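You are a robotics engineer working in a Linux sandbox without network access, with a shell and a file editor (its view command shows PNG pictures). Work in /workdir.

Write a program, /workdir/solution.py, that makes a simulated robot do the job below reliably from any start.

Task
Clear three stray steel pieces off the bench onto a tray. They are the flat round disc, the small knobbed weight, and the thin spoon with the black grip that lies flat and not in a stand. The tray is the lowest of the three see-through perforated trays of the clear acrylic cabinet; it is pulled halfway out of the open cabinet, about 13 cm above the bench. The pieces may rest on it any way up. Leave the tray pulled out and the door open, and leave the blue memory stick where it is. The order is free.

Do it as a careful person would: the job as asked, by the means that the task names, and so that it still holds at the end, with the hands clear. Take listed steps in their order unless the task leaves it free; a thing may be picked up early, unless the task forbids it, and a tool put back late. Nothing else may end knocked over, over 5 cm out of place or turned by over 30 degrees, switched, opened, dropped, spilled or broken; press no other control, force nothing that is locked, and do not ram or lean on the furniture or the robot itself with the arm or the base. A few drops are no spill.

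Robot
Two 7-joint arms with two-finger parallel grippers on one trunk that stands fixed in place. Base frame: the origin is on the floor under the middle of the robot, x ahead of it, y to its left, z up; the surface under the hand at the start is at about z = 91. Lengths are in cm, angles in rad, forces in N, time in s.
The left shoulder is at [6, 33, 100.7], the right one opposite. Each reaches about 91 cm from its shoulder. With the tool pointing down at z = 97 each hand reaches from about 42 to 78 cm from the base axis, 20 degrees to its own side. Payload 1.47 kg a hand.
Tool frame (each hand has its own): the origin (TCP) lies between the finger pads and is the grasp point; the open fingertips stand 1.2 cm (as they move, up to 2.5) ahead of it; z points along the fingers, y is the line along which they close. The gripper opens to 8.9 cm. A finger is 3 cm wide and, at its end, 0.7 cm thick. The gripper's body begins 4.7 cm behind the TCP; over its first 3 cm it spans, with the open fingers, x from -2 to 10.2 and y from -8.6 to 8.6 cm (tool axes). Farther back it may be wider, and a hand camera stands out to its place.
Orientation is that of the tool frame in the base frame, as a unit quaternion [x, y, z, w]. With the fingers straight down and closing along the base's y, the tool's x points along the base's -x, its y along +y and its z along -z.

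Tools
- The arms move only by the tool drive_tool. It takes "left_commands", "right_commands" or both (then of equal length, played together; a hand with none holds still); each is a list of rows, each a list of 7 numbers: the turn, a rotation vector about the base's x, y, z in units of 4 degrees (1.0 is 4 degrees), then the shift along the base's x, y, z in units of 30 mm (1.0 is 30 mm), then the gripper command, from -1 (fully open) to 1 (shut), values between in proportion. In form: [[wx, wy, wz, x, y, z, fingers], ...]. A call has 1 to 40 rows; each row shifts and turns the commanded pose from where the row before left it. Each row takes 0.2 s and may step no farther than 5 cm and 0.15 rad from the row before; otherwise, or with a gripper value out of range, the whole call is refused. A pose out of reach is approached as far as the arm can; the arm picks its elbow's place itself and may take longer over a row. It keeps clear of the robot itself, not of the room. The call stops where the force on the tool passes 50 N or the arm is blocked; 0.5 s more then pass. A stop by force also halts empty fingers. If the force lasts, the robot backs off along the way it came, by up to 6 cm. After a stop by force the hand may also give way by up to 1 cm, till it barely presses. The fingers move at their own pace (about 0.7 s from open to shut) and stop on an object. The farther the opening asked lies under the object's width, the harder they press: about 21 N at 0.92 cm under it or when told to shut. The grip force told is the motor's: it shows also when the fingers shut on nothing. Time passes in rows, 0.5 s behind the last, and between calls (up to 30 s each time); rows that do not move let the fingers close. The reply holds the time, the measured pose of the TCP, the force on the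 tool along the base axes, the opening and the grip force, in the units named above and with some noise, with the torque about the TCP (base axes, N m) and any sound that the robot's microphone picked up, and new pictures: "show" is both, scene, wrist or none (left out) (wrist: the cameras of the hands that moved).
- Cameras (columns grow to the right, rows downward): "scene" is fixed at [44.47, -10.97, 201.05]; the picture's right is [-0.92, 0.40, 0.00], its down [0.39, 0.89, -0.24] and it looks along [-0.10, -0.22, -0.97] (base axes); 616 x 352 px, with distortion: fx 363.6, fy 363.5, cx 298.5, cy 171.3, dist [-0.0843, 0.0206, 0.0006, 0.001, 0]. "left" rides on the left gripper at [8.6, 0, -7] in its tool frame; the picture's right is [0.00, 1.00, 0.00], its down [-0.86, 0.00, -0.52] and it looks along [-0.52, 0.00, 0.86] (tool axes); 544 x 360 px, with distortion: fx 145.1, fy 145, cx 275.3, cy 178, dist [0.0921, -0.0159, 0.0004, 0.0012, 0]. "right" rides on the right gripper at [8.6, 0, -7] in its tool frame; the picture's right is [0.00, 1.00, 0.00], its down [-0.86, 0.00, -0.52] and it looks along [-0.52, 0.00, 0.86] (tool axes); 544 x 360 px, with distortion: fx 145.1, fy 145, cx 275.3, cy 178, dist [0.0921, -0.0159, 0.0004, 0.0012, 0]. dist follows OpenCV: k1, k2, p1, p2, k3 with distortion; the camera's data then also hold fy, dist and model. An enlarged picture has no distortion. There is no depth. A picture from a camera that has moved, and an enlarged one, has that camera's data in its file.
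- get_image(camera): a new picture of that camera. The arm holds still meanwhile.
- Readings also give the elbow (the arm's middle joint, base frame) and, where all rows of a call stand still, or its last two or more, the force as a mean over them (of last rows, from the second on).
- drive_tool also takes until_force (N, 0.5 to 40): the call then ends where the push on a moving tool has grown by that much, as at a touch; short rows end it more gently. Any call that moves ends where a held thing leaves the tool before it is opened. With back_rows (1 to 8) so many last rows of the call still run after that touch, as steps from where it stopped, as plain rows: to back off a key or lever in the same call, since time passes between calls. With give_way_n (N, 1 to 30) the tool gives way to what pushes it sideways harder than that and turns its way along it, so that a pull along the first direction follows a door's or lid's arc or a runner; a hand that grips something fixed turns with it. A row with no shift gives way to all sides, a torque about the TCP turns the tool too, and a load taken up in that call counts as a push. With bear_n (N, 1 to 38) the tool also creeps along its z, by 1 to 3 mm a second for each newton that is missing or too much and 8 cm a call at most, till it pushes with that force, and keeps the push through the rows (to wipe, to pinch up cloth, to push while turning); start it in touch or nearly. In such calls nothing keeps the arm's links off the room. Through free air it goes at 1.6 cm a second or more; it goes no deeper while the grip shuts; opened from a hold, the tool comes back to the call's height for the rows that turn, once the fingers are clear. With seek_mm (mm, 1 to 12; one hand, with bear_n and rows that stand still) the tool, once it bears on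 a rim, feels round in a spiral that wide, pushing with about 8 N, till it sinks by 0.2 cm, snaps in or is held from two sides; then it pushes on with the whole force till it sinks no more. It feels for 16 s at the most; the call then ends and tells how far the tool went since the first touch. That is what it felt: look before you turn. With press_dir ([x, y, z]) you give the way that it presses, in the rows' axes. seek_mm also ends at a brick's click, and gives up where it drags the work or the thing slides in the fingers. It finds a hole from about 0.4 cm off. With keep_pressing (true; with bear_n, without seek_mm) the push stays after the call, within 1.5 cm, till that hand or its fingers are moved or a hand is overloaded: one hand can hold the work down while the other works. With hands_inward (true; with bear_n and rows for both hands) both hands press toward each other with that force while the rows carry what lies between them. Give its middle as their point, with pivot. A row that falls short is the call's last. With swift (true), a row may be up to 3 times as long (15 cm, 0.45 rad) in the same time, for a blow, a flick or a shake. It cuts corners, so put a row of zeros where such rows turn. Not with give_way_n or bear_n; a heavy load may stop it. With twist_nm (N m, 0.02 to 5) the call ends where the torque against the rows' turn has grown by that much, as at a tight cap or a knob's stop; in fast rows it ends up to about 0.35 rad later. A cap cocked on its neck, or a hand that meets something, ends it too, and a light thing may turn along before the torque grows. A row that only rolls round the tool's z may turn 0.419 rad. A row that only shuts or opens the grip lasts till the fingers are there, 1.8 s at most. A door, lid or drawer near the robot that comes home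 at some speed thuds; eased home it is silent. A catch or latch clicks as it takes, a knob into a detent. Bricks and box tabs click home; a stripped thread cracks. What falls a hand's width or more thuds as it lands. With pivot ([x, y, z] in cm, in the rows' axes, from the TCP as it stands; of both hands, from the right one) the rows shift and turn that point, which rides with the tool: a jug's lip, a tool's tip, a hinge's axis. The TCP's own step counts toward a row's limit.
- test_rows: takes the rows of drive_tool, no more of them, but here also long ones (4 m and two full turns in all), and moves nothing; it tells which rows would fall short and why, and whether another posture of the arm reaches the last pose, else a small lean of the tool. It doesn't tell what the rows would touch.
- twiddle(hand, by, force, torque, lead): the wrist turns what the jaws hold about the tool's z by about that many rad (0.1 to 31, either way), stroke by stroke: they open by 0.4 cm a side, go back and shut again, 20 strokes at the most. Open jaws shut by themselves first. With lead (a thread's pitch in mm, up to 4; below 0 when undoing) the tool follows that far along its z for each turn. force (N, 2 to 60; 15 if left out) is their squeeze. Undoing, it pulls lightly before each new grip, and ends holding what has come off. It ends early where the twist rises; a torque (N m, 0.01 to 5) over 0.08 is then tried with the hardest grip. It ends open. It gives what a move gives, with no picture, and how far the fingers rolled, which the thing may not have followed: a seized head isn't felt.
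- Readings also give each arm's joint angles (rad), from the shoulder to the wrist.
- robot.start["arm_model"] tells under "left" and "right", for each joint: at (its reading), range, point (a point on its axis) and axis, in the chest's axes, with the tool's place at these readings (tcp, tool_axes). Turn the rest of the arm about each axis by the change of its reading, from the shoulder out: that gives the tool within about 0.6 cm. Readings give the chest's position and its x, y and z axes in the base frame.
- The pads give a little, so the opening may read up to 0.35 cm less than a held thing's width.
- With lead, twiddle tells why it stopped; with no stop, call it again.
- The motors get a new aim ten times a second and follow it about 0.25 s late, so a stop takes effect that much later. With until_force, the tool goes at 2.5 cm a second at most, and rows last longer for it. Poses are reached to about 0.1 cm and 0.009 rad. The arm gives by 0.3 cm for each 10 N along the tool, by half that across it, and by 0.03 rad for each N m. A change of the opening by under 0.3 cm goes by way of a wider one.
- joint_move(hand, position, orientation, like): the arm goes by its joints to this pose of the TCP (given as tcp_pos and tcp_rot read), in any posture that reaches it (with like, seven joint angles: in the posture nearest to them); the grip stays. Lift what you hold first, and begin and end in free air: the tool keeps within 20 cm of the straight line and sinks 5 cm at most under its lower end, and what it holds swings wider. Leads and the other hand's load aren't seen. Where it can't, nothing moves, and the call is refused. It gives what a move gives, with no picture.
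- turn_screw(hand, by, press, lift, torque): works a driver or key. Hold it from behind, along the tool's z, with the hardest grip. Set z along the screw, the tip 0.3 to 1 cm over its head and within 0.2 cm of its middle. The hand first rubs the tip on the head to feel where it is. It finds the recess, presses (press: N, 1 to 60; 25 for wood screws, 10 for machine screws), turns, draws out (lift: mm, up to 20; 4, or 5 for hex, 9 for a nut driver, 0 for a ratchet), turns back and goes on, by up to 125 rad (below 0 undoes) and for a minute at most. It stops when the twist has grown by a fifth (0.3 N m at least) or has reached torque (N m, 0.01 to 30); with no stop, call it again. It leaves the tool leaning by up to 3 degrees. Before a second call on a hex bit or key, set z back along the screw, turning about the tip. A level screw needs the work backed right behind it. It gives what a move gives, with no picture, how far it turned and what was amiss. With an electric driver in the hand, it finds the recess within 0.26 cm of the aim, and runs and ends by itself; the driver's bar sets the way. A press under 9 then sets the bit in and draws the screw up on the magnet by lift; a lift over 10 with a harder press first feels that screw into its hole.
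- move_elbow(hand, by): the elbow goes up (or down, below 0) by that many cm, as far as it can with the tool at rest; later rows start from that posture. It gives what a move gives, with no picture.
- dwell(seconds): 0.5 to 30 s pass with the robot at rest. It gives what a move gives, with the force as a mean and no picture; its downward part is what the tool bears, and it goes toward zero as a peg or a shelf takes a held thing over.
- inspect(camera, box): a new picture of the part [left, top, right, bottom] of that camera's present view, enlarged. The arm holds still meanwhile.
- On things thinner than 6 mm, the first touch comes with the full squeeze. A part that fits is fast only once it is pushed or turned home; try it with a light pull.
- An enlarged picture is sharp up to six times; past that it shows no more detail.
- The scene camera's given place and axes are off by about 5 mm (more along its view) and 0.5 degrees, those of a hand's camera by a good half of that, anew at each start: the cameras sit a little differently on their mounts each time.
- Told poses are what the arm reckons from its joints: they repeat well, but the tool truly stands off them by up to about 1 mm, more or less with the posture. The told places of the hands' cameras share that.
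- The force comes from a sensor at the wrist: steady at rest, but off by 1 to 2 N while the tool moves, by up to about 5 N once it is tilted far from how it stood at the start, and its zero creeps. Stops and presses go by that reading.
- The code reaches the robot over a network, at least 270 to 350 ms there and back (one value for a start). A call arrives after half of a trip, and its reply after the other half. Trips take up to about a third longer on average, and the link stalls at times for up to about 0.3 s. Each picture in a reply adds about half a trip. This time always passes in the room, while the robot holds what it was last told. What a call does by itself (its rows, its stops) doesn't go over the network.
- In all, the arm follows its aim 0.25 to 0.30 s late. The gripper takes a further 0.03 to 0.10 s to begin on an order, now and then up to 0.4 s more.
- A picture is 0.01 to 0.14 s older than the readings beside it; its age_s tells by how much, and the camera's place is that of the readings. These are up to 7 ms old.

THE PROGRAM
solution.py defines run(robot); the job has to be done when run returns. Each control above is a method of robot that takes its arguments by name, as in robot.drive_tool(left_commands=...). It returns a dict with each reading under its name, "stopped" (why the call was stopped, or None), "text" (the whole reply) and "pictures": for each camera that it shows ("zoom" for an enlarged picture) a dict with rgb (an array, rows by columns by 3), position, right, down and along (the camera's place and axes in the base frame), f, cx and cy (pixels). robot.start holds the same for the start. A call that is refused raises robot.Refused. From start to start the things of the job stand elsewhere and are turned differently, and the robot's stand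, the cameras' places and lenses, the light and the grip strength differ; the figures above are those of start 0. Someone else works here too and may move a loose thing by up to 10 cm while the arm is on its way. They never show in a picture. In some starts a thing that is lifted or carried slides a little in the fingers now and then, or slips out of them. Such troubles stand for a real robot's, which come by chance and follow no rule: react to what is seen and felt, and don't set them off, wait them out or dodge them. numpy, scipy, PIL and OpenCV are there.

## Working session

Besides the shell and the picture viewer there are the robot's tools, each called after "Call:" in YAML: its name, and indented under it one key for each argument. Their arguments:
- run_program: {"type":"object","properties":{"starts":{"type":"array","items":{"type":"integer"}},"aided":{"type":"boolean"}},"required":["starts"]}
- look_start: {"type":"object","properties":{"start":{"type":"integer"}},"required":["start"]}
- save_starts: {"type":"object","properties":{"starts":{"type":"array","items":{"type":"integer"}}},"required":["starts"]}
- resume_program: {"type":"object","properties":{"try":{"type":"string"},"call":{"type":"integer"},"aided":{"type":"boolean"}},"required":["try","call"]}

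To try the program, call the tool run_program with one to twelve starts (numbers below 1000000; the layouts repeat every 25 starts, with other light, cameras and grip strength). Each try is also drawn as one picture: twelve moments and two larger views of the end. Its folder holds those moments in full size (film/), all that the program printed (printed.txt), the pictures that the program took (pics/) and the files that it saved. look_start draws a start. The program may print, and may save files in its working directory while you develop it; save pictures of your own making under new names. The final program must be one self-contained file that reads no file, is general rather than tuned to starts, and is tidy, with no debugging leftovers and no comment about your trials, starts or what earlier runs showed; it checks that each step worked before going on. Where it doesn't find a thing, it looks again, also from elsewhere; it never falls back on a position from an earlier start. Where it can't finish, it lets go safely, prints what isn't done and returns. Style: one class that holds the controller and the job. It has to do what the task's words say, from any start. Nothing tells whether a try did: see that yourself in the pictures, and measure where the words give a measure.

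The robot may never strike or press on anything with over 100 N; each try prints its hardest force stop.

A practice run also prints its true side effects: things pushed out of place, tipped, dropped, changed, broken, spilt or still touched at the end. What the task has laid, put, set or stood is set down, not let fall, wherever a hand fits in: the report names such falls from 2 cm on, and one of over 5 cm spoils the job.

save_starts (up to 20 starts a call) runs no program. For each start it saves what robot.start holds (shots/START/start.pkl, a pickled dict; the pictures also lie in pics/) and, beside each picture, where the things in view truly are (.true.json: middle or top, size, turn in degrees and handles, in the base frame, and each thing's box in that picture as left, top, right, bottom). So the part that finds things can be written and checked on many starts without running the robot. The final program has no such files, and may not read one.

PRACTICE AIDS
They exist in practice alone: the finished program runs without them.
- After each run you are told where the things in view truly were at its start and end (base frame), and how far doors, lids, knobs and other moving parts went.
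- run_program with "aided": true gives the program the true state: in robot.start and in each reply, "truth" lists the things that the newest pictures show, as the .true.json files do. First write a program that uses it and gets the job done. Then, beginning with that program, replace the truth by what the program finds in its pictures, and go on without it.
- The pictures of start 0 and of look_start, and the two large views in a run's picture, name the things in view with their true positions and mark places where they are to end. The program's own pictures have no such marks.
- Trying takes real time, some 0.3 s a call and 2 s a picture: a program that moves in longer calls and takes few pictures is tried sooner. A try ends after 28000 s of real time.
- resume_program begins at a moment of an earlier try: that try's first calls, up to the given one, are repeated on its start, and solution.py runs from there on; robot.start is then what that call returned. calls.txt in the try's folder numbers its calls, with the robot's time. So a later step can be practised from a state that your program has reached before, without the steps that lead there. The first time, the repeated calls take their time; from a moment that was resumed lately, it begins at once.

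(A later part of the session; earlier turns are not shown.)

```bash
cd /workdir; sed -n 1,330p dev/p3_job.py
```

```text
class BenchClearer:
    """The controller and the job.  A step that goes wrong raises RuntimeError."""

    def __init__(self, robot):
        self.robot = robot
        self.readings = dict(robot.start)
        self.arms = {hand: arm_model(robot.start, hand) for hand in HANDS}
        self.asked_opening = {hand: FULL_OPENING for hand in HANDS}
        self.camera_errors = {hand: camera_error(dict(robot.start["pictures"][hand]), self.pose(hand)[:3],
                                                 self.axes(hand), self.opening(hand)) for hand in HANDS}
        self.scene_error = np.zeros(3)
        self.random = np.random.default_rng(0)
        self.tray = None
        self.stick = None
        self.pieces = {}
        self.mistakes = []
        self.failed_tilts = {kind: [] for kind in PIECES}
        self.setbacks = 0

    # Readings

    def call(self, control, **arguments):
        try:
            reply = getattr(self.robot, control)(**arguments)
        except self.robot.Refused as refusal:
            raise RuntimeError(f"{control} was refused: {refusal}") from refusal
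        self.readings.update(reply)
        return reply

    def axes(self, hand):
        return Rotation.from_quat(self.readings[f"{hand}_tcp_rot"]).as_matrix()

    def pose(self, hand):
        return pose_of(self.readings[f"{hand}_tcp_pos"], self.axes(hand))

    def posture(self, hand):
        return np.array(self.readings[f"{hand}_joint angles"])

    def opening(self, hand):
        return float(np.clip(self.readings[f"{hand}_gripper_width"], 0, FULL_OPENING))

    def body(self, hand):
        return whole_arm_spheres(self.arms[hand], self.posture(hand), self.opening(hand))[0]

    # What is where

    def to_tray(self, points):
        return (points - self.tray.origin) @ about_z(self.tray.yaw)

    def from_tray(self, points):
        return self.tray.origin + np.asarray(points, float) @ about_z(self.tray.yaw).T

    def within(self, points, area):
        """Whether points lie in a rectangle of the tray frame."""
        local = self.to_tray(points)[..., :2]
        return ((local > area[0][:2]) & (local < area[1][:2])).all(axis=-1)

    def is_done(self, kind):
        piece = self.pieces.get(kind)
        return piece is not None and is_up(piece) and self.within(middle(piece), TRAY_FLOOR)

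    def door(self, top):
        hinge, end = self.from_tray(DOOR_FOOT * LEVEL)
        return box(hinge, azimuth(end - hinge), (-2, -1, BENCH_Z), (np.linalg.norm(end - hinge) + 1.5, 3, top))

    def furniture(self):
        """Boxes round the tray, its lip, the rest of the room and, last, the door."""
        solids = [box(self.tray.origin, self.tray.yaw, *corners) for corners in SOLIDS.values()]
        return solids + [self.door(CABINET_TOP)]

    def loose_things(self, but=None):
        """Points over each piece and over the memory stick."""
        things = [piece_points(piece) for kind, piece in self.pieces.items() if kind != but]
        return things if self.stick is None else things + [self.stick]

    def free_air_gap(self, hand, postures):
        """How far an arm is from the room, the things and the rest of the robot, for postures (n, 7)."""
        arm, other = self.arms[hand], self.body(OTHER[hand])
        bodies = whole_arm_spheres(arm, postures, self.opening(hand))
        solids = self.furniture() + [box_round(points) for points in self.loose_things()]
        return np.min([clearance(bodies, solids), lowest(bodies) - BENCH_Z,
                       separation(bodies, np.vstack([TRUNK, self.arms[OTHER[hand]].column, other[other[:, 3] > 0.7]])),
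                       separation(bodies[:, UPPER_SPHERES:], arm.column)], axis=0)

    # Moves

    def drive(self, hand, poses, step=2.5, **options):
        """Move through poses in straight lines, by step cm a row.  Tells what stopped it, if anything."""
        path = [self.pose(hand)]
        path[0][3] = poses[0][3] + wrap(path[0][3] - poses[0][3])
        for pose in poses:
            way = pose - path[-1]
            count = 1 + int(max(np.linalg.norm(way[:3]), 20 * np.linalg.norm(way[3:])) / step)
            path += list(np.linspace(path[-1], pose, count + 1)[1:])
        path = np.array(path + path[-1:])
        axes = np.concatenate([[self.axes(hand)], tool_axes(path[1:])])
        turns = Rotation.from_matrix(axes[1:] @ axes[:-1].mT).as_rotvec(degrees=True)
        fingers = np.full(len(turns), 1 - 2 * self.asked_opening[hand] / FULL_OPENING)
        rows = np.column_stack([turns / 4, np.diff(path[:, :3], axis=0) / 3, fingers])
        for part in np.array_split(rows, 1 + len(rows) // 40):
            stopped = self.call("drive_tool", **{f"{hand}_commands": part.tolist()}, **options)["stopped"]
            if stopped:
                return stopped
        if np.linalg.norm((self.pose(hand) - path[-1])[:3]) > 1.0:
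            raise RuntimeError(f"the {hand} arm fell short of its aim")
        return None

    def move(self, hand, poses, step=2.5, **options):
        """Drive where nothing should be in the way."""
        stopped = self.drive(hand, poses, step, **options)
        if stopped:
            raise RuntimeError(stopped)

    def set_fingers(self, hand, *openings):
        if openings != (self.asked_opening[hand],):
            self.asked_opening[hand] = openings[-1]
            rows = [[0.0] * 6 + [1 - 2 * float(opening) / FULL_OPENING] for opening in openings]
            self.call("drive_tool", **{f"{hand}_commands": rows})

    def variety(self, count):
        """Random costs that grow with the setbacks, so that what has failed isn't simply repeated."""
        return 0.2 * self.setbacks * self.random.random(count)

    def tucked_postures(self, hand):
        """Postures with the hand drawn in, all round the shoulder."""
        arm = self.arms[hand]
        poses = np.array([(*(arm.shoulder + 23 * bearing(aim) + rise * UP), aim + turn, 0.0)
                          for aim in np.radians(np.arange(-120, 121, 15))
                          for rise in (10, 26) for turn in (-1.3, 0.0, 1.3)])
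        postures, room = plain_postures(arm, poses)
        return postures[(room > 0.1) & (self.free_air_gap(hand, postures) > 3)]

    def route(self, hand, goal):
        """Postures that lead to the goal through free air, by straight lines of the joints."""
        arm, ends = self.arms[hand], np.array([self.posture(hand), goal])
        now = forward(arm, ends)
        raised = inverse(arm, ends, shifted(pose_of(now.tcp, now.tool), 14, 4) * (1, 1, 1, 1, 0.6), 8)[0]
        swung = [raised + swing * np.eye(7)[0] for swing in (-0.5, -0.25, 0, 0.25, 0.5)]
        stops = np.vstack([*swung, self.tucked_postures(hand)])
        for count in (30, 100, 200):
            stops = np.vstack([stops, self.random.normal(np.linspace(*ends, count), 0.5)])
            stops = stops[(joint_room(arm, stops) > 0.1) & (self.free_air_gap(hand, stops) > 3)]
            way = self.shortest_way(hand, np.vstack([ends, stops]))
            if way is not None:
                return way
        raise RuntimeError(f"no free way for the {hand} arm")

    def shortest_way(self, hand, stops):
        """A short and roomy way from the first posture to the second by any of the others, or None."""
        least = min(2.0, self.free_air_gap(hand, stops[:2]).min() - 0.3)
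        lengths = cdist(stops * JOINT_LEVERS, stops * JOINT_LEVERS) + 5
        costs, unchecked = 1.5 * lengths, set(combinations(range(len(stops)), 2))
        for _ in range(400):
            total, previous = dijkstra(costs, indices=1, return_predecessors=True)
            if np.isinf(total[0]):
                break
            order = [0]
            while order[-1] != 1:
                order.append(previous[order[-1]])
            legs = unchecked & {tuple(sorted(leg)) for leg in zip(order, order[1:])}
            if not legs:
                return stops[order]
            unchecked -= legs
            for a, b in legs:
                gaps = self.free_air_gap(hand, np.linspace(stops[a], stops[b], 2 + int(lengths[a, b] / 3)))
                costs[a, b] = costs[b, a] = lengths[a, b] * (1 + 6 * shortfall(gaps, least, 8).mean())
        return None

    def travel(self, hand, goal):
        """Bring the empty hand's arm into a posture."""
        arm, stops = self.arms[hand], self.route(hand, goal)
        for start, end in zip(stops, stops[1:]):
            for posture in np.linspace(start, end, 2 + int(np.abs(end - start).max() / 0.9))[1:]:
                there = forward(arm, posture)
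                stopped = self.call("joint_move", hand=hand, position=there.tcp[0].tolist(), like=posture.tolist(),
                                    orientation=Rotation.from_matrix(there.tool[0]).as_quat().tolist())["stopped"]
                if stopped or np.abs(forward(arm, self.posture(hand)).points - there.points).max() > 7:
                    raise RuntimeError(stopped or f"the {hand} arm took another posture")

    def park(self, hand, busy=()):
        """Tuck an arm away from the scene camera's view, and from postures that the other arm will take."""
        postures = np.vstack([self.posture(hand), self.tucked_postures(hand)])
        bodies = whole_arm_spheres(self.arms[hand], postures)
        bench = self.from_tray(list(product(range(-28, 21, 8), range(-16, 57, 8), [BENCH_Z])))
        sights = np.linspace(bench, self.robot.start["pictures"]["scene"]["position"], 12)[:8].reshape(-1, 3)
        passages = [self.free_air_gap(hand, between) for between in np.linspace(postures[0], postures, 8)[2:-1]]
        costs = (3 * shortfall(separation(bodies, as_spheres(sights, 0.0)), -10, 12)
                 + 8 * shortfall(np.min(passages, axis=0), -10, 3)
                 + 20 * shortfall(self.free_air_gap(hand, postures), -10, 9)
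                 + 0.5 * shortfall(np.abs(bodies[..., 1]).min(axis=1), 0, 20)
                 + 0.03 * np.linalg.norm(postures - postures[0], axis=1))
        costs[1:] += 0.03 + self.variety(len(costs) - 1)
        for posture in busy:
            costs += 10 * shortfall(separation(bodies, whole_arm_spheres(self.arms[OTHER[hand]], posture)[0]), -15, 15)
        if costs.argmin() > 0:
            self.travel(hand, postures[costs.argmin()])

    def park_both(self):
        for hand in sorted(HANDS, key=lambda hand: -self.to_tray(self.pose(hand)[:3])[0]):
            self.park(hand)

    def reach(self, hand, postures, opening):
        """Bring an arm into the first of the postures that it will work in, with the other arm out of the way."""
        self.park(OTHER[hand], postures)
        self.set_fingers(hand, opening)
        self.travel(hand, postures[0])

    # Looking

    def picture(self, camera):
        picture = dict(self.call("get_image", camera=camera)["pictures"][camera])
        error = self.axes(camera) @ self.camera_errors[camera] if camera in HANDS else self.scene_error
        picture["position"] = picture["position"] + error
        return picture

    def look(self, camera, cuts, *squares):
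        """Top views of level squares (centre, half side), from cuts by cuts enlarged pictures."""
        whole = self.picture(camera)
        size = np.array(whole["rgb"].shape[1::-1])
        grid = np.array(list(product(*[np.linspace(-1, 1, 5)] * 2, [0])))
        pixels = np.clip(project(whole, np.vstack([centre + span * grid for centre, span in squares])), 0, size)
        low, extent = pixels.min(axis=0), np.ptp(pixels, axis=0) / cuts
        tiles = []
        for cut in product(range(cuts), repeat=2):
            frame = np.clip([low + extent * cut - 8, low + extent * np.add(cut, 1) + 8], 0, size)
            reply = self.call("inspect", camera=camera, box=frame.astype(int).ravel().tolist())
            tiles.append(reply["pictures"]["zoom"])
        robot = np.vstack([TRUNK, *map(self.body, HANDS), *(arm.column for arm in self.arms.values())])
        views = [top_view(whole, tiles, *square) for square in squares]
        for view in views:
            view["clear"] &= ~covered_by(view, robot + (0, 0, 0, 0.4))
        return views

    def look_over(self, camera, cuts, spot, span):
        """Top views of the bench round a spot of the tray frame, and of the tray."""
        return self.look(camera, cuts, (self.from_tray((*spot, BENCH_Z)), span), (self.from_tray((4, 0, TRAY_Z)), 28))

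    def look_from_hand(self, target, tilt):
        """Aim a hand camera at a point of the tray frame and look round it; no views if no arm reaches."""
        aim = self.from_tray(target)
        poses = np.array([shifted(np.r_[aim, self.tray.yaw + turn, tilt + more], back=LOOK_DISTANCE)
                          for turn in HEADINGS for more in (0, 0.2, 0.4, 0.6) if tilt + more < 1.3])
        options = []
        for hand, arm in self.arms.items():
            postures, room = plain_postures(arm, poses)
            costs = (shortfall(room, 0.0, 0.1) + self.arm_cost(hand, postures, poses[:, None])
                     + shortfall(clearance(whole_arm_spheres(arm, postures), self.furniture()), 3.5, 8)
                     + 0.5 * np.abs(poses[:, 3] - self.tray.yaw) + poses[:, 4] + self.variety(len(poses)))
            options.append((costs.min(), hand, postures[costs.argmin()]))
        cost, hand, posture = min(options, key=lambda option: option[0])
        if np.isinf(cost):
            return []
        self.reach(hand, [posture], FULL_OPENING)
        return self.look_over(hand, 2, target[:2], 34)

    def locate_tray(self):
        """Find the tray roughly: by the scene camera, and by the hands' cameras too while it isn't clearly seen."""
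        scene = self.robot.start["pictures"]["scene"]
        centre, fits = on_level(scene, (scene["cx"], scene["cy"]), TRAY_Z), []
        for camera in ("scene", *HANDS):
            fits.append(find_tray(*self.look(camera, 3, (centre, 80))))
            if fits[-1].score > 0.5:
                break
        tray = max(fits, key=lambda fit: fit.score)
        if tray.score < 0.3:
            self.draw_hands_in()
            raise RuntimeError("the tray isn't in sight")
        self.tray = tray

    def draw_hands_in(self):
        """Clear the view without knowing the room: each hand goes toward its own shoulder."""
        for hand, arm in self.arms.items():
            pose = self.pose(hand)
            outward = (pose[:3] - arm.shoulder) * LEVEL
            pose[:3] -= unit(outward) * np.clip(np.linalg.norm(outward) - 25, 0, 10)
            self.move(hand, [pose], until_force=10)

    def refine_tray(self, scene_views, close_views):
        """Fix the tray's place by a hand camera, and learn from it how far the scene camera is off."""
        guesses = (fit_outline(close_views[1], tray_outline, self.tray.origin, self.tray.yaw, 2.5, 0.02),
                   find_tray(close_views[1]))
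        pairs = [(fit, fit_outline(scene_views[1], tray_outline, fit.origin, fit.yaw, 2.5, 0.02)) for fit in guesses]
        close, far = max(pairs, key=lambda pair: pair[0].score + pair[1].score)
        if close.score < 0.25:
            self.tray = None
            raise RuntimeError("the hand camera doesn't see the tray where it seemed to be")
        self.tray = close
        if far.score > 0.2:
            error = close.origin - far.origin
            self.scene_error = self.scene_error + error
            for view in scene_views:
                view.update(position=view["position"] + error, ground=view["ground"] + error)

    def search_area(self, view):
        """The pixels of a top view in which something could lie on the bench, or on the tray."""
        if view["level"] == TRAY_Z:
            return view["clear"] & self.within(view["ground"], TRAY_SEARCH_AREA)
        area = view["clear"] & self.within(view["ground"], SEARCH_AREA)
        for name in ("cabinet below the tray", "cabinet right side", "balance"):
            area &= ~self.within(view["ground"], SOLIDS[name])
        bright = blur(grey(view), 3) > 0.6 * np.percentile(np.r_[0, grey(view)[view["clear"]]], 75)
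        return area & (blur(np.float32(bright | ~view["clear"]), 2 * TOP_VIEW_SCALE) > 0.35)

    def sightings(self, view, kind, expected=None):
        """What looks like a piece of that kind in a view, but for known things."""
        known = self.loose_things(but=kind)
        area = self.search_area(view) & ~covered_by(view, as_spheres(np.vstack([np.empty((0, 3)), *known]), 1.0))
        return [piece for piece in find_pieces(view, kind, area, expected)
                if clearance(as_spheres(piece.origin[None] + UP, 0.6), map(box_round, known)) > 0 or kind != "weight"]

    def note_stick(self, views):
        sticks = (find_stick(view, self.search_area(view)) for view in views if view["level"] == BENCH_Z)
        self.stick = next((stick for stick in sticks if stick is not None), self.stick)

    def identify(self, scene_views, hand_views):
        """Work out where the memory stick and the pieces are: where views from several places agree best."""
        self.note_stick(scene_views + hand_views)
        self.pieces = {}
        for kind in PIECES:
            from_afar, from_near = ([piece for view in views for piece in self.sightings(view, kind)]
                                    for views in (scene_views, hand_views))
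            found = from_near + [piece for piece in from_afar if not is_up(piece)]
            for piece in found:
                piece.evidence = sum(other.score for other in from_afar + from_near if is_same(piece, other))
                piece.evidence /= 2 ** sum(is_same(piece, mistake) for mistake in self.mistakes)
            found = [piece for piece in found if piece.evidence > SURE_SCORE_ON_TRAY or not is_up(piece)]
            if found:
                self.pieces[kind] = max(found, key=lambda piece: (piece.evidence, piece.score))
```

```bash
cd /workdir; sed -n 330,640p dev/p3_job.py; cat dev/p9_dev.py
```

```text
                self.pieces[kind] = max(found, key=lambda piece: (piece.evidence, piece.score))

    def survey(self):
        """Look over the tray and the bench; from further places too while a piece isn't clearly seen."""
        if self.tray is None:
            self.locate_tray()
        hand_views = self.look_from_hand(*LOOKOUTS[0])
        if not hand_views:
            raise RuntimeError("the tray is out of reach")
        self.park_both()
        scene_views = self.look_over("scene", 3, (-3, 22), 56)
        self.refine_tray(scene_views, hand_views)
        self.identify(scene_views, hand_views)
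        for lookout in LOOKOUTS[1:]:
            if sum(piece.evidence > SURE_SCORE for piece in self.pieces.values()) == len(PIECES):
                break
            with suppress(RuntimeError):
                hand_views += self.look_from_hand(*lookout)
                self.identify(scene_views, hand_views)

    def finds_again(self, hand, piece):
        """Whether the camera of a hand that stands before a piece finds it there; if so, notes just where."""
        centre = np.r_[middle(piece)[:2], TRAY_Z if is_up(piece) else BENCH_Z]
        views = self.look(hand, 1, (centre, 14))
        self.note_stick(views)
        found = [other for other in self.sightings(*views, piece.kind, piece)
                 if other.score > SURE_SCORE or is_same(piece, other)]
        if found:
            self.pieces[piece.kind] = max(found, key=lambda other: other.score + SURE_SCORE * is_same(piece, other))
        return bool(found)

    # Planning

    def hand_cost(self, piece, spheres, paths):
        """How near spheres that ride on the tool come to things along paths (n, steps, 5)."""
        things = [box_round(points) for points in self.loose_things(but=piece.kind)]
        tray, lip, *others = self.furniture()
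        spheres = moved(spheres, paths[..., :3], tool_axes(paths)).reshape(len(paths), -1, 4)
        return (2 * shortfall(clearance(spheres, [] if is_up(piece) else [tray, lip]), 0.25, 2.5)
                + 2 * shortfall(clearance(spheres, others), 0.6, 3.0)
                + 2 * shortfall(clearance(spheres, things), 0.1, 2.0))

    def arm_cost(self, hand, postures, paths):
        """How near an arm comes to its limits and to things as it follows paths (n, steps, 5)."""
        arm, costs = self.arms[hand], np.zeros(len(paths))
        solids = self.furniture()[:-1] + [box_round(points) for points in self.loose_things()]
        for poses in np.swapaxes(paths, 0, 1):
            postures, miss = inverse(arm, postures, poses, 4)
            links = arm_spheres(arm, postures)
            tool = moved(hand_spheres(FULL_OPENING), poses[:, :3], tool_axes(poses))
            forearm = np.hstack([links[:, UPPER_SPHERES:], tool])
            own_gap = np.minimum(separation(links, TRUNK), separation(forearm, arm.column))
            costs = np.maximum(costs, shortfall(np.where(miss < 0.2, joint_room(arm, postures), -1), 0.08, 0.5)
                               + 2 * shortfall(clearance(links, solids), 1.0, 6.0)
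                               + 3 * shortfall(clearance(links, [self.door(200)]), 1.5, 13.0)
                               + shortfall(lowest(links) - BENCH_Z, 0.5, 3.0)
                               + 2 * shortfall(own_gap, 1.5, 8.0))
        return costs

    def grasps(self, piece, hold, opening, ready):
        """For each hand and tilt the best ways to get that hold of a piece; a hand that is ready should stay."""
        poses, width = grasp_poses(piece, hold), hold.width
        paths = np.stack([shifted(poses, LIFT, back) for back in np.linspace(APPROACH, 0, 5)] + [poses], 1)
        palms = moved(hand_spheres(width)[FINGER_SPHERES + 4:], poses[:, :3], tool_axes(poses))
        hand_costs = (self.hand_cost(piece, hand_spheres(opening), paths)
                      + shortfall(separation(palms, as_spheres(piece_points(piece), 0.3)), 0.2, 1.0)
                      + np.where(poses[:, 4] > 0, 0.7, 1.5) * poses[:, 4] ** 2
                      + 0.1 * (poses[:, 4:] == self.failed_tilts[piece.kind]).sum(axis=1) ** 3)
        for hand, arm in self.arms.items():
            # The upper arm twists as the arm swings over to the tray, so it starts twisted the other way.
            swing = azimuth(piece.origin - arm.shoulder) - azimuth(self.tray.origin - arm.shoulder)
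            postures, room = plain_postures(arm, paths[:, 0], 0.7 * swing)
            offsets = paths[:, 0] - self.pose(hand)
            at_hand = ((np.linalg.norm(offsets[:, :3], axis=1) < 3) & (np.abs(wrap(offsets[:, 3:])).max(axis=1) < 0.15)
                       & (hand == ready))
            postures[at_hand] = self.posture(hand)
            costs = (hand_costs + shortfall(room, 0.0, 0.1) + self.arm_cost(hand, postures, paths[:, ::5])
                     + 0.05 * np.abs(postures[:, 6]) + (~at_hand if ready else 0))
            for tilt in TILTS:
                ranked = np.argsort(costs)
                for index in ranked[(poses[ranked, 4] == tilt) & np.isfinite(costs[ranked])][:2]:
                    yield Record(piece=piece, width=width, opening=opening, hand=hand, posture=postures[index],
                                 at_hand=at_hand[index], grasp=poses[index], grasp_cost=costs[index])

    def drops(self, piece, grasp, opening):
        """Poses for setting down on the tray a piece taken at that grasp, and their costs."""
        poses = np.array([(*spot, self.tray.yaw + turn, grasp[4])
                          for spot in self.from_tray(TRAY_SPOTS) for turn in HEADINGS])
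        turns = tool_axes(poses) @ tool_axes(grasp).T
        points = (piece_points(piece) - piece.origin) @ turns.mT + poses[:, None, :3]
        poses[:, :3] += turns @ (grasp[:3] - piece.origin)
        inside = self.within(points, FREE_TRAY_AREA).all(axis=1)
        poses, points = poses[inside], points[inside]
        depth, across, _ = np.moveaxis(self.to_tray(points), -1, 0)
        things = [box_round(thing) for thing in self.loose_things(but=piece.kind)]
        hands = moved(hand_spheres(opening), poses[:, :3], tool_axes(poses))
        return poses, (shortfall(clearance(hands, self.furniture()[3:]), 1.0, 3.5)
                       + 2 * shortfall(clearance(hands, things), 0.6, 2.0)
                       + shortfall(clearance(as_spheres(points, 0.0), things), 1.0, 3.0)
                       + 0.3 * shortfall(depth.min(axis=1), 2, 5.5)
                       + 0.2 * np.abs(across - LANES[piece.kind]).mean(axis=1))

    def carrying_ways(self, piece, load, grasp, drops):
        """The corners (n, 5, 5) of the ways to above places.

        Each goes up, back (but not out toward the bench's edge), on till something is near, up and across.
        """
        out = shifted(grasp, LIFT, APPROACH)
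        first_depth, depth = self.to_tray(np.array([grasp[:3], out[:3]]))[:, 0]
        out[:3] += max(min(first_depth, BENCH_FRONT + 14) - depth, 0) * bearing(self.tray.yaw)
        overhead = shifted(drops, HOVER[piece.kind])
        low = np.linspace(out, shifted(drops, out[2] - drops[:, 2]), 16, axis=1)
        solids = [box_round(points) for points in self.loose_things(but=piece.kind)]
        solids.append(box(self.tray.origin, self.tray.yaw, SOLIDS["tray"][0] * LEVEL, SOLIDS["tray"][1]))
        free = clearance(moved(load, low[:, 1:, :3], tool_axes(low[:, 1:])), solids) > 3
        rises = low[np.arange(len(low)), np.cumprod(free, axis=1).sum(axis=1)]
        corners = shifted(grasp, LIFT), out, rises, shifted(rises, overhead[:, 2] - out[2]), overhead
        return np.stack(np.broadcast_arrays(*corners), 1)

    def add_way(self, plan):
        """Complete a plan that has a grasp with the best place on the tray and the way there."""
        piece, arm = plan.piece, self.arms[plan.hand]
        poses, costs = self.drops(piece, plan.grasp, plan.opening)
        near = np.argsort(costs)[:400]
        poses, costs = poses[near], costs[near]
        ends, room = plain_postures(arm, poses)
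        turn = arm.sense * (ends - plan.posture) @ (1, 0, 1, 0, 0, 0, -1)
        poses[:, 3] = plan.grasp[3] + turn + wrap(poses[:, 3] - plan.grasp[3] - turn)
        endings = np.stack([poses, shifted(poses, LIFT, APPROACH)], 1)
        costs += 0.1 * np.abs(poses[:, 3] - plan.grasp[3]) + shortfall(room, 0.0, 0.1)
        costs += 0.5 * self.arm_cost(plan.hand, ends, endings)
        if np.isinf(costs).all():
            return np.inf
        ranked = np.argsort(costs)
        best = ranked[np.sort(np.unique(poses[ranked, 3].round(2), return_index=True)[1])[:8]]
        load = laden_hand(plan)
        ways = self.carrying_ways(piece, load, plan.grasp, poses[best])
        paths = np.hstack([np.linspace(ways[:, k], ways[:, k + 1], n, axis=1) for k, n in enumerate((3, 10, 6, 8))])
        costs = costs[best] + 0.5 * self.hand_cost(piece, load, paths)
        starts = np.tile(plan.posture, (len(best), 1))
        costs += 0.7 * self.arm_cost(plan.hand, starts, np.hstack([paths, endings[best]]))
        choice = costs.argmin()
        plan.way, plan.drop, plan.last_posture = ways[choice], poses[best[choice]], ends[best[choice]]
        return costs[choice]

    def add_draw(self, plan):
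        """Complete a plan that has the fingertips on a piece with a level way back."""
        plan.drop, plan.last_posture = plan.grasp - np.r_[APPROACH * bearing(plan.grasp[3]), 0, 0], plan.posture
        return HARD_COST + self.hand_cost(plan.piece, laden_hand(plan), np.linspace(plan.grasp, plan.drop, 5)[None])[0]

    def plan(self, piece, ready=None):
        """The best way to bring a piece onto the tray, or at least into the open; if none, of endless cost."""
        best = Record(cost=np.inf, grasp_cost=np.inf)
        for hold, opening in grips(piece):
            for plan in sorted(self.grasps(piece, hold, opening, ready), key=lambda plan: plan.grasp_cost):
                if plan.grasp_cost < min(best.cost - 0.5, best.grasp_cost + 0.3 * best.cost):
                    plan.cost = plan.grasp_cost + (self.add_way(plan) if opening else self.add_draw(plan))
                    best = min(best, plan, key=lambda plan: plan.cost)
            if best.cost < HARD_COST:
                break
        return best

    # The job

    def holds(self, plan):
        return self.asked_opening[plan.hand] == 0 and abs(self.opening(plan.hand) - plan.width) < 0.9

    def check_hold(self, plan):
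        if not self.holds(plan):
            raise RuntimeError(f"the {plan.piece.kind} isn't in the fingers")

    def withdraw(self, hand):
        """Draw a hand back along its fingers as far as that makes room."""
        poses = np.array([shifted(self.pose(hand), LIFT, back) for back in np.linspace(0, APPROACH, 7)])
        postures, miss = inverse(self.arms[hand], np.tile(self.posture(hand), (len(poses), 1)), poses, 6)
        gaps = np.where(miss < 0.2, self.free_air_gap(hand, postures), -np.inf)
        if gaps[0] < 5:
            self.move(hand, [poses[0], poses[gaps.argmax()]], 0.5, until_force=8)

    def set_down(self, plan, pose):
        """Lower a held piece toward a pose till it is felt to rest, and let go.  An early touch is tried harder."""
        for force in (2.5, 5, 9):
            touched = self.drive(plan.hand, [shifted(pose, -1.0)], 0.2, until_force=force)
            self.check_hold(plan)
            if not touched:
                raise RuntimeError(f"nothing bears the {plan.piece.kind}")
            if self.pose(plan.hand)[2] < pose[2] + 0.4:
                break
        self.set_fingers(plan.hand, plan.width + 0.5, plan.opening)

    def let_go(self, plan):
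        """Lower whatever is still in the fingers onto what is under it, and open them."""
        pose = self.pose(plan.hand)
        with suppress(RuntimeError):
            self.drive(plan.hand, [shifted(pose, BENCH_Z - pose[2])], 0.3, until_force=3)
        self.set_fingers(plan.hand, max(plan.opening, min(self.opening(plan.hand) + 1, FULL_OPENING)))

    def approach(self, plan):
        """Bring a hand before a piece, and follow it till the hand's camera bears the plan out."""
        kind = plan.piece.kind
        for _ in range(4):
            hand = plan.hand
            self.reach(hand, np.linspace(plan.posture, plan.last_posture, 4), plan.opening or FULL_OPENING)
            if not self.finds_again(hand, plan.piece):
                self.mistakes.append(plan.piece)
                raise RuntimeError(f"the {kind} isn't where it seemed to be")
            plan = self.plan(self.pieces[kind], hand)
            if np.isinf(plan.cost):
                break
            if plan.at_hand:
                return plan
        raise RuntimeError(f"no way to take the {kind}")

    def draw_out(self, plan):
        """Draw a piece that the fingers can't get round into the open, under their tips."""
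        if not self.drive(plan.hand, [shifted(plan.grasp, -0.5)], 0.2, until_force=2.5):
            raise RuntimeError(f"the fingertips missed the {plan.piece.kind}")
        plan.drop[2] = self.pose(plan.hand)[2]
        self.move(plan.hand, [plan.drop], 0.4, bear_n=4, press_dir=(-UP).tolist())

    def pick_up(self, plan):
        self.move(plan.hand, [plan.grasp], 0.2, until_force=5)
        self.set_fingers(plan.hand, plan.width + 0.8, plan.width - 0.3, 0.0)
        if not self.holds(plan):
            self.set_fingers(plan.hand, plan.opening)
            raise RuntimeError(f"the fingers missed the {plan.piece.kind}")

    def put_back(self, plan):
        """Take a held piece back along its way, and set it down where it was."""
        way = np.vstack([plan.way, plan.drop])
        offsets = np.linspace(way[:-1], way[1:], 20) - self.pose(plan.hand)
        leg = np.linalg.norm(offsets[..., :3], axis=-1).min(axis=0).argmin()
        self.drive(plan.hand, way[leg::-1], 0.5, until_force=8)
        self.set_down(plan, plan.grasp)

    def deliver(self, plan):
        """Carry a held piece over and set it down; if that fails, or the grip has gone bad, put it back."""
        hand, gripped = plan.hand, self.opening(plan.hand)
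        try:
            self.move(hand, plan.way[:2], 0.5, until_force=8)
            for stretch in (plan.way[1:3], plan.way[2:]):
                if abs(self.opening(hand) - gripped) > 0.3:
                    raise RuntimeError(f"the {plan.piece.kind} has slid in the fingers")
                self.move(hand, stretch)
            self.check_hold(plan)
            self.set_down(plan, plan.drop)
        except RuntimeError:
            if self.holds(plan):
                self.put_back(plan)
            raise

    def carry_out(self, plan):
        """Move a piece as planned, and see that it got there."""
        plan = self.approach(plan)
        self.set_fingers(plan.hand, plan.opening)
        try:
            self.move(plan.hand, [shifted(plan.grasp, LIFT, back) for back in (APPROACH, 0)], 0.5, until_force=5)
            if plan.opening:
                self.pick_up(plan)
                self.deliver(plan)
            else:
                self.draw_out(plan)
        finally:
            if plan.opening and self.asked_opening[plan.hand] == 0 and self.opening(plan.hand) > 0.15:
                self.let_go(plan)
            self.withdraw(plan.hand)
        if not plan.opening:
            raise RuntimeError(f"the {plan.piece.kind} had to be drawn into the open")
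        piece, turn = plan.piece, plan.drop[3] - plan.grasp[3]
        piece.origin, piece.yaw = plan.drop[:3] + about_z(turn) @ (piece.origin - plan.grasp[:3]), piece.yaw + turn
        if not self.finds_again(plan.hand, piece):
            del self.pieces[piece.kind]
            raise RuntimeError(f"the hand's camera doesn't make out the {piece.kind} on the tray")

    def clear_bench(self):
        """Move the pieces that were seen on the bench; awkward ones wait till the others are out of the way."""
        while waiting := [kind for kind in LANES if kind in self.pieces and not self.is_done(kind)]:
            options = []
            for kind in waiting:
                plan = self.plan(self.pieces[kind])
                options.append((plan.cost + len(self.failed_tilts[kind]), kind, plan))
                if options[-1][0] < EASY_COST:
                    break
            cost, kind, plan = min(options)
            if np.isinf(cost):
                self.mistakes += [self.pieces[kind] for kind in waiting]
                raise RuntimeError(f"no way to take the {' or the '.join(waiting)}")
            try:
                self.carry_out(plan)
            except RuntimeError:
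                self.failed_tilts[kind].append(plan.grasp[4])
                raise

    def run(self):
        """Look and clear in turn, until a fresh look shows all pieces on the tray."""
        for rounds_left in range(ROUNDS, -1, -1):
            try:
                self.survey()
                if all(map(self.is_done, PIECES)) or not rounds_left:
                    self.park_both()
                    break
                self.clear_bench()
            except RuntimeError as trouble:
                self.setbacks += 1
                print(f"Looking again: {trouble}")
        left = [kind for kind in PIECES if not self.is_done(kind)]
        print(f"Not done: not seen on the tray: {', '.join(left)}." if left else "All three pieces are on the tray.")


def run(robot):
    BenchClearer(robot).run()


# ---- development logging (not part of the final program) ----
import pickle, time, traceback
np.set_printoptions(precision=2, suppress=True, linewidth=200)
_NAMES = {"spoon": "powder spoon", "disc": "steel sample disc", "weight": "steel check weight"}


class Logged(BenchClearer):
    def __init__(self, robot):
        self.file, self.n, self.truth, self.nv = open("log.txt", "w"), 0, {}, 0
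        if "arm_model" not in robot.start or not {"left", "right", "scene"} <= set(robot.start.get("pictures") or {}):
            robot.drive_tool(left_commands=[[0] * 6 + [-1]], right_commands=[[0] * 6 + [-1]])
            robot.start["pictures"] = {c: robot.get_image(camera=c)["pictures"][c] for c in ("left", "right", "scene")}
            for k, v in robot.dwell(seconds=0.5).items():
                robot.start[k] = robot.start[k] if k == "pictures" else v
            robot.start.setdefault("arm_model", pickle.load(open("/workdir/shots/18/start.pkl", "rb"))["arm_model"])
        super().__init__(robot)
        self.note(robot.start)
        self.log("cam", self.camera_errors)

    def log(self, *a):
        print(*a, file=self.file, flush=True)

    def note(self, r):
        T = r.get("truth") or []
        for t in (T.get("things", []) if isinstance(T, dict) else T):
            old = self.truth.get(t["name"])
            if old and "centre" in t and "vial" not in t["name"] and np.linalg.norm(np.subtract(old["centre"], t["centre"])) > 0.25:
                self.log("      ~", t["name"], old["centre"], "->", t["centre"], t.get("tilt"), t.get("yaw"))
            self.truth[t["name"]] = t

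    def call(self, control, **a):
        self.n += 1
        before = {h: self.posture(h) for h in HANDS}
        r = super().call(control, **a)
        if "like" in a:
            with open("joints.txt", "a") as f:
                print(self.n, a["hand"], *before[a["hand"]], *np.round(a["like"], 3), *self.posture(a["hand"]), *before[OTHER[a["hand"]]], file=f)
            if np.abs(self.posture(a["hand"]) - a["like"]).max() > 0.15:
                self.log("      from", before[a["hand"]], "like", np.array(a["like"]), "got", self.posture(a["hand"]))
        h = a.get("hand") or ("left" if "left_commands" in a else "right" if "right_commands" in a else None)
        if h:
            self.log("    #%d" % self.n, "t%.1f" % r["t"], control[:5], h[0], len(a.get(h + "_commands", [])), a.get("until_force", ""), self.pose(h), "F", r[h + "_ft_force"],
                     "w", r[h + "_gripper_width"], "dq%.2f" % np.abs(self.posture(h) - a["like"]).max() if "like" in a else "", (r["stopped"] or "")[:110],
                     [(k, v) for k, v in r.items() if "sound" in k or "heard" in k] or "")
            with open("texts.txt", "a") as f:
                print(self.n, r["text"], file=f)
        self.note(r)
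        return r

    def show(self, p):
        t = self.truth.get(_NAMES[p.kind])
        c = box_round(piece_points(p))[:3]
        return "%s %s %s y%d s%.2f err%s" % (p.kind, p.rest, self.to_tray(p.origin).round(1), np.degrees(wrap(p.yaw - self.tray.yaw)), getattr(p, "evidence", p.score), (c - t["centre"]).round(1) if t else "?")

    def look(self, camera, cuts, *squares):
        views = super().look(camera, cuts, *squares)
        self.nv += 1
        for v, tag in zip(views, "ab"):
            d = {k: v[k] for k in ("position", "right", "down", "along", "f", "cx", "cy", "level")}
            d.update(png=cv2.imencode(".png", np.dstack([v["rgb"].clip(0, 255).round(), 255 * v["clear"]]).astype(np.uint8))[1], truth=dict(self.truth), tray=self.tray, camera=camera, cuts=cuts)
            pickle.dump(d, open("view%02d%s.pkl" % (self.nv, tag), "wb"))
        self.log("  view", self.nv, camera, cuts)
        return views

    def locate_tray(self):
        super().locate_tray()
        self.log("tray", self.tray)

    def refine_tray(self, a, b):
        super().refine_tray(a, b)
        t = self.truth.get("lower acrylic shelf")
        self.log("refined", "%.2f" % self.tray.score, self.scene_error, "shelf", self.to_tray(np.array(t["top"])) if t else "", "%.1f" % np.degrees(self.tray.yaw))

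    def identify(self, *views):
        t = time.process_time()
        super().identify(*views)
        self.log("identify %.0fs" % (time.process_time() - t), " | ".join(map(self.show, self.pieces.values())), "stick", None if self.stick is None else self.to_tray(self.stick.mean(0))[:2])

    def finds_again(self, hand, piece):
        ok = super().finds_again(hand, piece)
        if ok:
            self.log("close", self.show(self.pieces[piece.kind]))
        return ok

    def approach(self, plan):
        plan = super().approach(plan)
        self.log("pick", plan.piece.kind, plan.hand, "w%.1f/%.1f" % (plan.width, plan.opening), "cost %.1f" % plan.cost, "h%d>%d t%d" % tuple(np.degrees([wrap(plan.grasp[3] - self.tray.yaw), wrap(plan.drop[3] - self.tray.yaw), plan.grasp[4]]).round()), plan.grasp[:3], plan.drop[:3])
        return plan

    def survey(self):
        try:
            return super().survey()
        except RuntimeError as e:
            self.log("TROUBLE survey", e)
            raise

    def clear_bench(self):
        try:
            return super().clear_bench()
        except RuntimeError as e:
            self.log("TROUBLE", e)
            raise


def run(robot):
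    t = time.time()
    job = Logged(robot)
    job.run()
    job.log("end real %.0f cpu %.0f sim %.0f" % (time.time() - t, time.process_time(), job.readings["t"]))
```

```bash
cd /workdir; cat dev/views.py; cat dev/plan2.py; ls runs | tail -15; cat runs/025_start219/log.txt | grep -v "^    #" | head -70; ls runs/025_start219
```

```text
from common import *
from sol import *
NAMES={"spoon": "powder spoon", "disc": "steel sample disc", "weight": "steel check weight"}
np.set_printoptions(precision=2,suppress=True,linewidth=170)
def load(f):
    v=pickle.load(open(f,'rb'));im=cv2.imdecode(v.pop('png'),-1)
    v['rgb']=im[...,:3].astype(np.float32);v['clear']=im[...,3]>0;t=np.arange(len(im))
    v['ground']=on_level(v,np.stack(np.meshgrid(t,t),-1),v.setdefault('level',BENCH_Z));return v
def crop(v,P,half,k,outlines=()):
    c=project(v,np.array(P,float));M=np.array([[k,0,k*(half-c[0])],[0,k,k*(half-c[1])]])
    im=cv2.warpAffine(v['rgb'].astype(np.float32),M,(int(2*half*k),)*2,flags=cv2.INTER_CUBIC).clip(0,255).astype(np.uint8)
    for o,col in zip(outlines,((255,0,0),(0,160,0),(0,0,255))):
        for q in (project(v,o[:,0])-c+half)*k: cv2.circle(im,tuple(q.round().astype(int).tolist()),1,col,-1)
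    return im
from plan1 import *
class Fake:
    Refused=KeyError
    def __init__(s,B): s.B=B;s.start=B.robot.start;s.n=0;s.gap=99
    def joint_move(s,hand,position,like,orientation):
        s.n+=1;s.gap=min(s.gap,s.B.free_air_gap(hand,np.linspace(s.B.posture(hand),like,12)).min())
        return {'stopped':None,hand+'_tcp_pos':position,hand+'_tcp_rot':orientation,hand+'_joint angles':like}
    def drive_tool(s,**k):
        h='left' if 'left_commands' in k else 'right'
        return {h+'_gripper_width':s.B.asked_opening[h]}
def put(B,h,q):
    f=forward(B.arms[h],q);B.readings.update({h+'_tcp_pos':f.tcp[0],h+'_tcp_rot':Rotation.from_matrix(f.tool[0]).as_quat(),h+'_joint angles':q})
if __name__=='__main__':
  for s in map(int,sys.argv[1:]):
    B=make(s);F=B.robot=Fake(B);B.look=lambda h,*a:h[0]+"%d/%d"%tuple(np.degrees([wrap(B.pose(h)[3]-B.tray.yaw),B.pose(h)[4]]).round());t=time.time()
    def rep(x): print(x,'n%d g%.0f'%(F.n,F.gap),end=' | ');F.n=0;F.gap=99
    print(s,[round(B.free_air_gap(h,B.posture(h))[0]) for h in HANDS],end=' ')
    try:
        rep(B.look_from_hand(*LOOKOUTS[0]));B.park_both();rep([int(np.degrees(B.posture(h)[0]*B.arms[h].sense)) for h in HANDS])
        for k in LANES:
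            p=B.pieces[k];pl=B.plan(p)
            if np.isinf(pl.cost): print(k,'NONE',end=' ');continue
            B.reach(pl.hand,np.linspace(pl.posture,pl.last_posture,4),6.);rep(k[0]+pl.hand[0]+'%.1f'%pl.cost);settle(B,p,pl);q=pl.posture[None]
            W=np.vstack([pl.way,pl.drop,shifted(pl.drop,LIFT,APPROACH)])
            for a,b in zip(W,W[1:]):
                for x in np.linspace(a,b,10): q,_=inverse(B.arms[pl.hand],q,x[None],3)
            put(B,pl.hand,q[0])
        rep(B.look_from_hand(*LOOKOUTS[0]));B.park_both();rep('')
    except RuntimeError as e: print('ERR',e,end='')
    print('%.0fs'%(time.time()-t))
024_start209
024_start210
024_start211
025_start203
025_start212
025_start213
025_start214
025_start215
025_start216
025_start217
025_start218
025_start219
025_start220
025_start221
025_start222
cam {'left': array([ 0.35,  0.23, -0.2 ]), 'right': array([-0.03,  0.05, -0.2 ])}
  view 1 scene 3
tray namespace(score=0.6442816669945742, origin=array([70.37, -6.9 ,  0.  ]), yaw=np.float64(-0.063799971950483))
  view 2 left 3
handtray left 0.30 [-14.  -23.5] -1.50
  view 3 right 3
handtray right 0.43 [-1.42 -0.61] -0.01
  view 4 right 2
  view 5 scene 3
refined 0.70 [-0.05 -0.27  0.  ] shelf [ 16.93  -0.02 104.2 ] -4.1
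identify 8s spoon flat [-12.   -1.5  91. ] y94 s0.59 err[0.2 0.2 0. ] | disc flat [-20.7  11.   91. ] y4 s0.91 err[0.3 0.1 0. ] | weight upright [-2.2 38.5 91. ] y4 s0.40 err[-0.2  0.1 -0. ] stick [ 0.43 30.91]
  view 6 left 1
close weight upright [-1.8 38.2 91. ] y4 s0.33 err[ 0.2 -0.1 -0. ]
pick weight left w2.2/5.0 cost 0.8 h-41>-30 t45 [70.56 31.71 94.15] [ 74.54 -11.55 107.35]
      ~ steel check weight [71.0, 31.2, 93.0] -> [68.3, 22.0, 93.0] 0 -105.0
TROUBLE the fingers missed the weight
  view 7 right 2
  view 8 scene 3
refined 0.69 [-0.05 -0.21  0.  ] shelf [ 16.94  -0.07 104.2 ] -4.1
identify 9s spoon flat [-12.   -1.5  91. ] y94 s0.55 err[0.2 0.2 0. ] | disc flat [-20.8  10.7  91. ] y4 s0.90 err[ 0.1 -0.1  0. ] | weight upright [-4.2 29.  91. ] y4 s0.56 err[-0.2  0.1 -0. ] stick [ 0.38 30.9 ]
  view 9 left 1
close disc flat [-20.8  10.7  91. ] y4 s0.45 err[ 0.1 -0.1  0. ]
pick disc left w5.0/7.8 cost 0.8 h-11>-15 t45 [49.8   5.12 93.65] [ 77.37  -4.48 106.85]
      ~ steel sample disc [50.2, 5.0, 91.4] -> [13.5, 11.5, 5.0] 180 -163.0
TROUBLE stopped in row 21 (left hand): the held thing left the tool; the commanded pose is now the measured one
  view 10 right 2
  view 11 scene 3
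refined 0.68 [-0.05 -0.27  0.  ] shelf [ 16.93  -0.05 104.2 ] -4.0
identify 8s spoon flat [-12.   -1.5  91. ] y94 s0.58 err[0.2 0.2 0. ] | weight upright [-4.2 29.  91. ] y3 s0.56 err[-0.2  0.1 -0. ] stick [ 0.44 30.9 ]
  view 12 left 2
identify 5s spoon flat [-12.   -1.5  91. ] y94 s0.60 err[0.2 0.2 0. ] | weight upright [-3.7 28.8 91. ] y3 s0.90 err[ 0.3 -0.2 -0. ] stick [ 0.44 30.9 ]
      from [ 0.13 -0.04  0.16  1.75 -0.37  1.06  0.38] like [ 0.5  -0.03  0.02  1.93 -0.86  0.82  1.05] got [ 0.22 -0.03  0.3   1.93 -0.85  0.81  1.04]
      from [ 0.22 -0.03  0.3   1.93 -0.85  0.81  1.04] like [ 0.73 -0.01  0.02  2.12 -1.34  0.57  1.71] got [ 0.33 -0.01  0.42  2.12 -1.34  0.57  1.71]
  view 13 left 2
identify 7s spoon flat [-12.   -1.5  91. ] y94 s0.88 err[0.2 0.2 0. ] | weight upright [-3.7 28.8 91. ] y3 s1.09 err[ 0.3 -0.2 -0. ] stick [ 0.44 30.9 ]
  view 14 right 2
identify 5s spoon flat [-12.   -1.5  91. ] y94 s1.18 err[0.2 0.2 0. ] | weight upright [-3.7 28.8 91. ] y3 s1.30 err[ 0.3 -0.2 -0. ] stick [ 0.44 30.9 ]
  view 15 left 2
identify 6s spoon flat [-12.   -1.5  91. ] y94 s1.18 err[0.2 0.2 0. ] | weight upright [-3.7 28.8 91. ] y3 s1.52 err[ 0.3 -0.2 -0. ] stick [ 0.44 30.9 ]
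  view 16 left 2
identify 5s spoon flat [-12.   -1.5  91. ] y94 s1.18 err[0.2 0.2 0. ] | weight upright [-3.7 28.8 91. ] y3 s1.83 err[ 0.3 -0.2 -0. ] stick [ 0.44 30.9 ]
  view 17 left 1
close spoon flat [-12.1  -1.9  91. ] y94 s0.39 err[ 0.  -0.2  0. ]
pick spoon left w3.2/6.0 cost 1.8 h-86>0 t55 [58.08 -7.16 93.97] [ 83.86   2.4  107.17]
      ~ powder spoon [58.1, -3.0, 92.4] -> [59.9, 0.4, 96.7] 138 -10.0
      ~ powder spoon [59.9, 0.4, 96.7] -> [59.0, -4.8, 97.2] 180 -9.0
TROUBLE stopped in row 21 (left hand): the held thing left the tool; the commanded pose is now the measured one
  view 18 right 2
  view 19 scene 3
refined 0.66 [-0.05 -0.27  0.  ] shelf [ 16.93  -0.02 104.2 ] -4.1
identify 6s disc flat [-11.3   1.4  91. ] y4 s0.04 err[ 45.6 -16.5  86.4] | weight upright [-4.2 29.  91. ] y4 s0.36 err[-0.1  0.  -0. ] stick [ 0.44 30.9 ]
  view 20 left 2
identify 4s disc flat [-11.3   1.4  91. ] y4 s0.04 err[ 45.6 -16.5  86.4] | weight upright [-4.2 29.  91. ] y4 s0.69 err[-0.1  0.  -0. ] stick [ 0.44 30.9 ]
      from [ 0.17 -0.04  0.06  1.53 -0.14  1.33  0.43] like [ 0.45 -0.02  0.04  1.83 -0.74  0.95  1.07] got [ 0.28 -0.02  0.21  1.82 -0.73  0.96  1.06]
      from [ 0.28 -0.02  0.21  1.82 -0.73  0.96  1.06] like [ 0.73 -0.01  0.02  2.12 -1.34  0.57  1.71] got [ 0.4  -0.01  0.35  2.12 -1.33  0.58  1.7 ]
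  view 21 left 2
identify 7s spoon flat [-11.4   1.6  91. ] y-6 s0.02 err[ 5.  -0.9 -4.8] | disc flat [-11.2   1.4  91. ] y4 s0.03 err[ 45.7 -16.5  86.4] | weight upright [-4.2 29.  91. ] y4 s0.91 err[-0.1  0.  -0. ] stick [ 0.44 30.9 ]
  view 22 left 2
identify 5s spoon flat [-11.4   1.6  91. ] y-6 s0.02 err[ 5.  -0.9 -4.8] | disc flat [-11.2   1.4  91. ] y4 s0.03 err[ 45.7 -16.5  86.4] | weight upright [-4.2 29.  91. ] y4 s1.13 err[-0.1  0.  -0. ] stick [ 0.44 30.9 ]
  view 23 left 2
identify 5s spoon flat [-11.4   1.6  91. ] y-6 s0.02 err[ 5.  -0.9 -4.8] | disc flat [-11.2   1.4  91. ] y4 s0.03 err[ 45.7 -16.5  86.4] | weight upright [-4.2 29.  91. ] y4 s1.42 err[-0.1  0.  -0. ] stick [ 0.44 30.9 ]
  view 24 left 2
identify 5s spoon flat [-11.4   1.6  91. ] y-6 s0.02 err[ 5.  -0.9 -4.8] | disc flat [-11.2   1.4  91. ] y4 s0.03 err[ 45.7 -16.5  86.4] | weight upright [-4.2 29.  91. ] y4 s1.74 err[-0.1  0.  -0. ] stick [ 0.44 30.9 ]
  view 25 left 1
close weight upright [-3.8 29.  91. ] y4 s0.24 err[ 0.3 -0.  -0. ]
pick weight left w2.2/5.0 cost 0.9 h4>-30 t45 [67.69 21.99 94.15] [ 74.54 -11.55 107.35]
      ~ steel check weight [68.3, 22.0, 93.0] -> [62.0, 22.0, 100.1] 0 -104.0
      ~ steel check weight [62.0, 22.0, 100.1] -> [66.4, 10.7, 100.0] 0 -116.0
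      ~ steel check weight [66.4, 10.7, 100.0] -> [75.0, -11.9, 109.1] 1 -136.0
      ~ steel check weight [75.0, -11.9, 109.1] -> [75.0, -11.8, 106.2] 1 -136.0
calls.txt
film
film.png
joints.txt
log.txt
pics
printed.txt
solution.py
texts.txt
view01a.pkl
view02a.pkl
view03a.pkl
view04a.pkl
view04b.pkl
view05a.pkl
view05b.pkl
view06a.pkl
view07a.pkl
view07b.pkl
view08a.pkl
view08b.pkl
view09a.pkl
view100a.pkl
view100b.pkl
view101a.pkl
view102a.pkl
view102b.pkl
view103a.pkl
view103b.pkl
view104a.pkl
view104b.pkl
view105a.pkl
view105b.pkl
view106a.pkl
view106b.pkl
view107a.pkl
view107b.pkl
view108a.pkl
view108b.pkl
view10a.pkl
view10b.pkl
view11a.pkl
view11b.pkl
view12a.pkl
view12b.pkl
view13a.pkl
view13b.pkl
view14a.pkl
view14b.pkl
view15a.pkl
view15b.pkl
view16a.pkl
view16b.pkl
view17a.pkl
view18a.pkl
view18b.pkl
view19a.pkl
view19b.pkl
view20a.pkl
view20b.pkl
view21a.pkl
view21b.pkl
view22a.pkl
view22b.pkl
view23a.pkl
view23b.pkl
view24a.pkl
view24b.pkl
view25a.pkl
view26a.pkl
view27a.pkl
view27b.pkl
view28a.pkl
view28b.pkl
view29a.pkl
view29b.pkl
view30a.pkl
view30b.pkl
view31a.pkl
view31b.pkl
view32a.pkl
view32b.pkl
view33a.pkl
view33b.pkl
view34a.pkl
view35a.pkl
view36a.pkl
view36b.pkl
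view37a.pkl
view37b.pkl
view38a.pkl
view38b.pkl
view39a.pkl
view40a.pkl
view40b.pkl
view41a.pkl
view41b.pkl
view42a.pkl
view42b.pkl
view43a.pkl
view43b.pkl
view44a.pkl
view44b.pkl
view45a.pkl
view45b.pkl
view46a.pkl
view46b.pkl
view47a.pkl
view48a.pkl
view48b.pkl
view49a.pkl
view49b.pkl
view50a.pkl
view50b.pkl
view51a.pkl
view51b.pkl
view52a.pkl
view52b.pkl
view53a.pkl
view53b.pkl
view54a.pkl
view54b.pkl
view55a.pkl
view56a.pkl
view56b.pkl
view57a.pkl
view57b.pkl
view58a.pkl
view58b.pkl
view59a.pkl
view59b.pkl
view60a.pkl
view60b.pkl
view61a.pkl
view61b.pkl
view62a.pkl
view62b.pkl
view63a.pkl
view64a.pkl
view64b.pkl
view65a.pkl
view65b.pkl
view66a.pkl
view66b.pkl
view67a.pkl
view67b.pkl
view68a.pkl
view68b.pkl
view69a.pkl
view69b.pkl
view70a.pkl
view71a.pkl
view71b.pkl
view72a.pkl
view72b.pkl
view73a.pkl
view73b.pkl
view74a.pkl
view74b.pkl
view75a.pkl
view75b.pkl
view76a.pkl
view76b.pkl
view77a.pkl
view77b.pkl
view78a.pkl
view78b.pkl
view79a.pkl
view79b.pkl
view80a.pkl
view80b.pkl
view81a.pkl
view81b.pkl
view82a.pkl
view82b.pkl
view83a.pkl
view83b.pkl
view84a.pkl
view84b.pkl
view85a.pkl
view86a.pkl
view86b.pkl
view87a.pkl
view87b.pkl
view88a.pkl
view88b.pkl
view89a.pkl
view89b.pkl
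view90a.pkl
view90b.pkl
view91a.pkl
view91b.pkl
view92a.pkl
view92b.pkl
view93a.pkl
view94a.pkl
view94b.pkl
view95a.pkl
view95b.pkl
view96a.pkl
view96b.pkl
view97a.pkl
view97b.pkl
view98a.pkl
view98b.pkl
view99a.pkl
view99b.pkl
```

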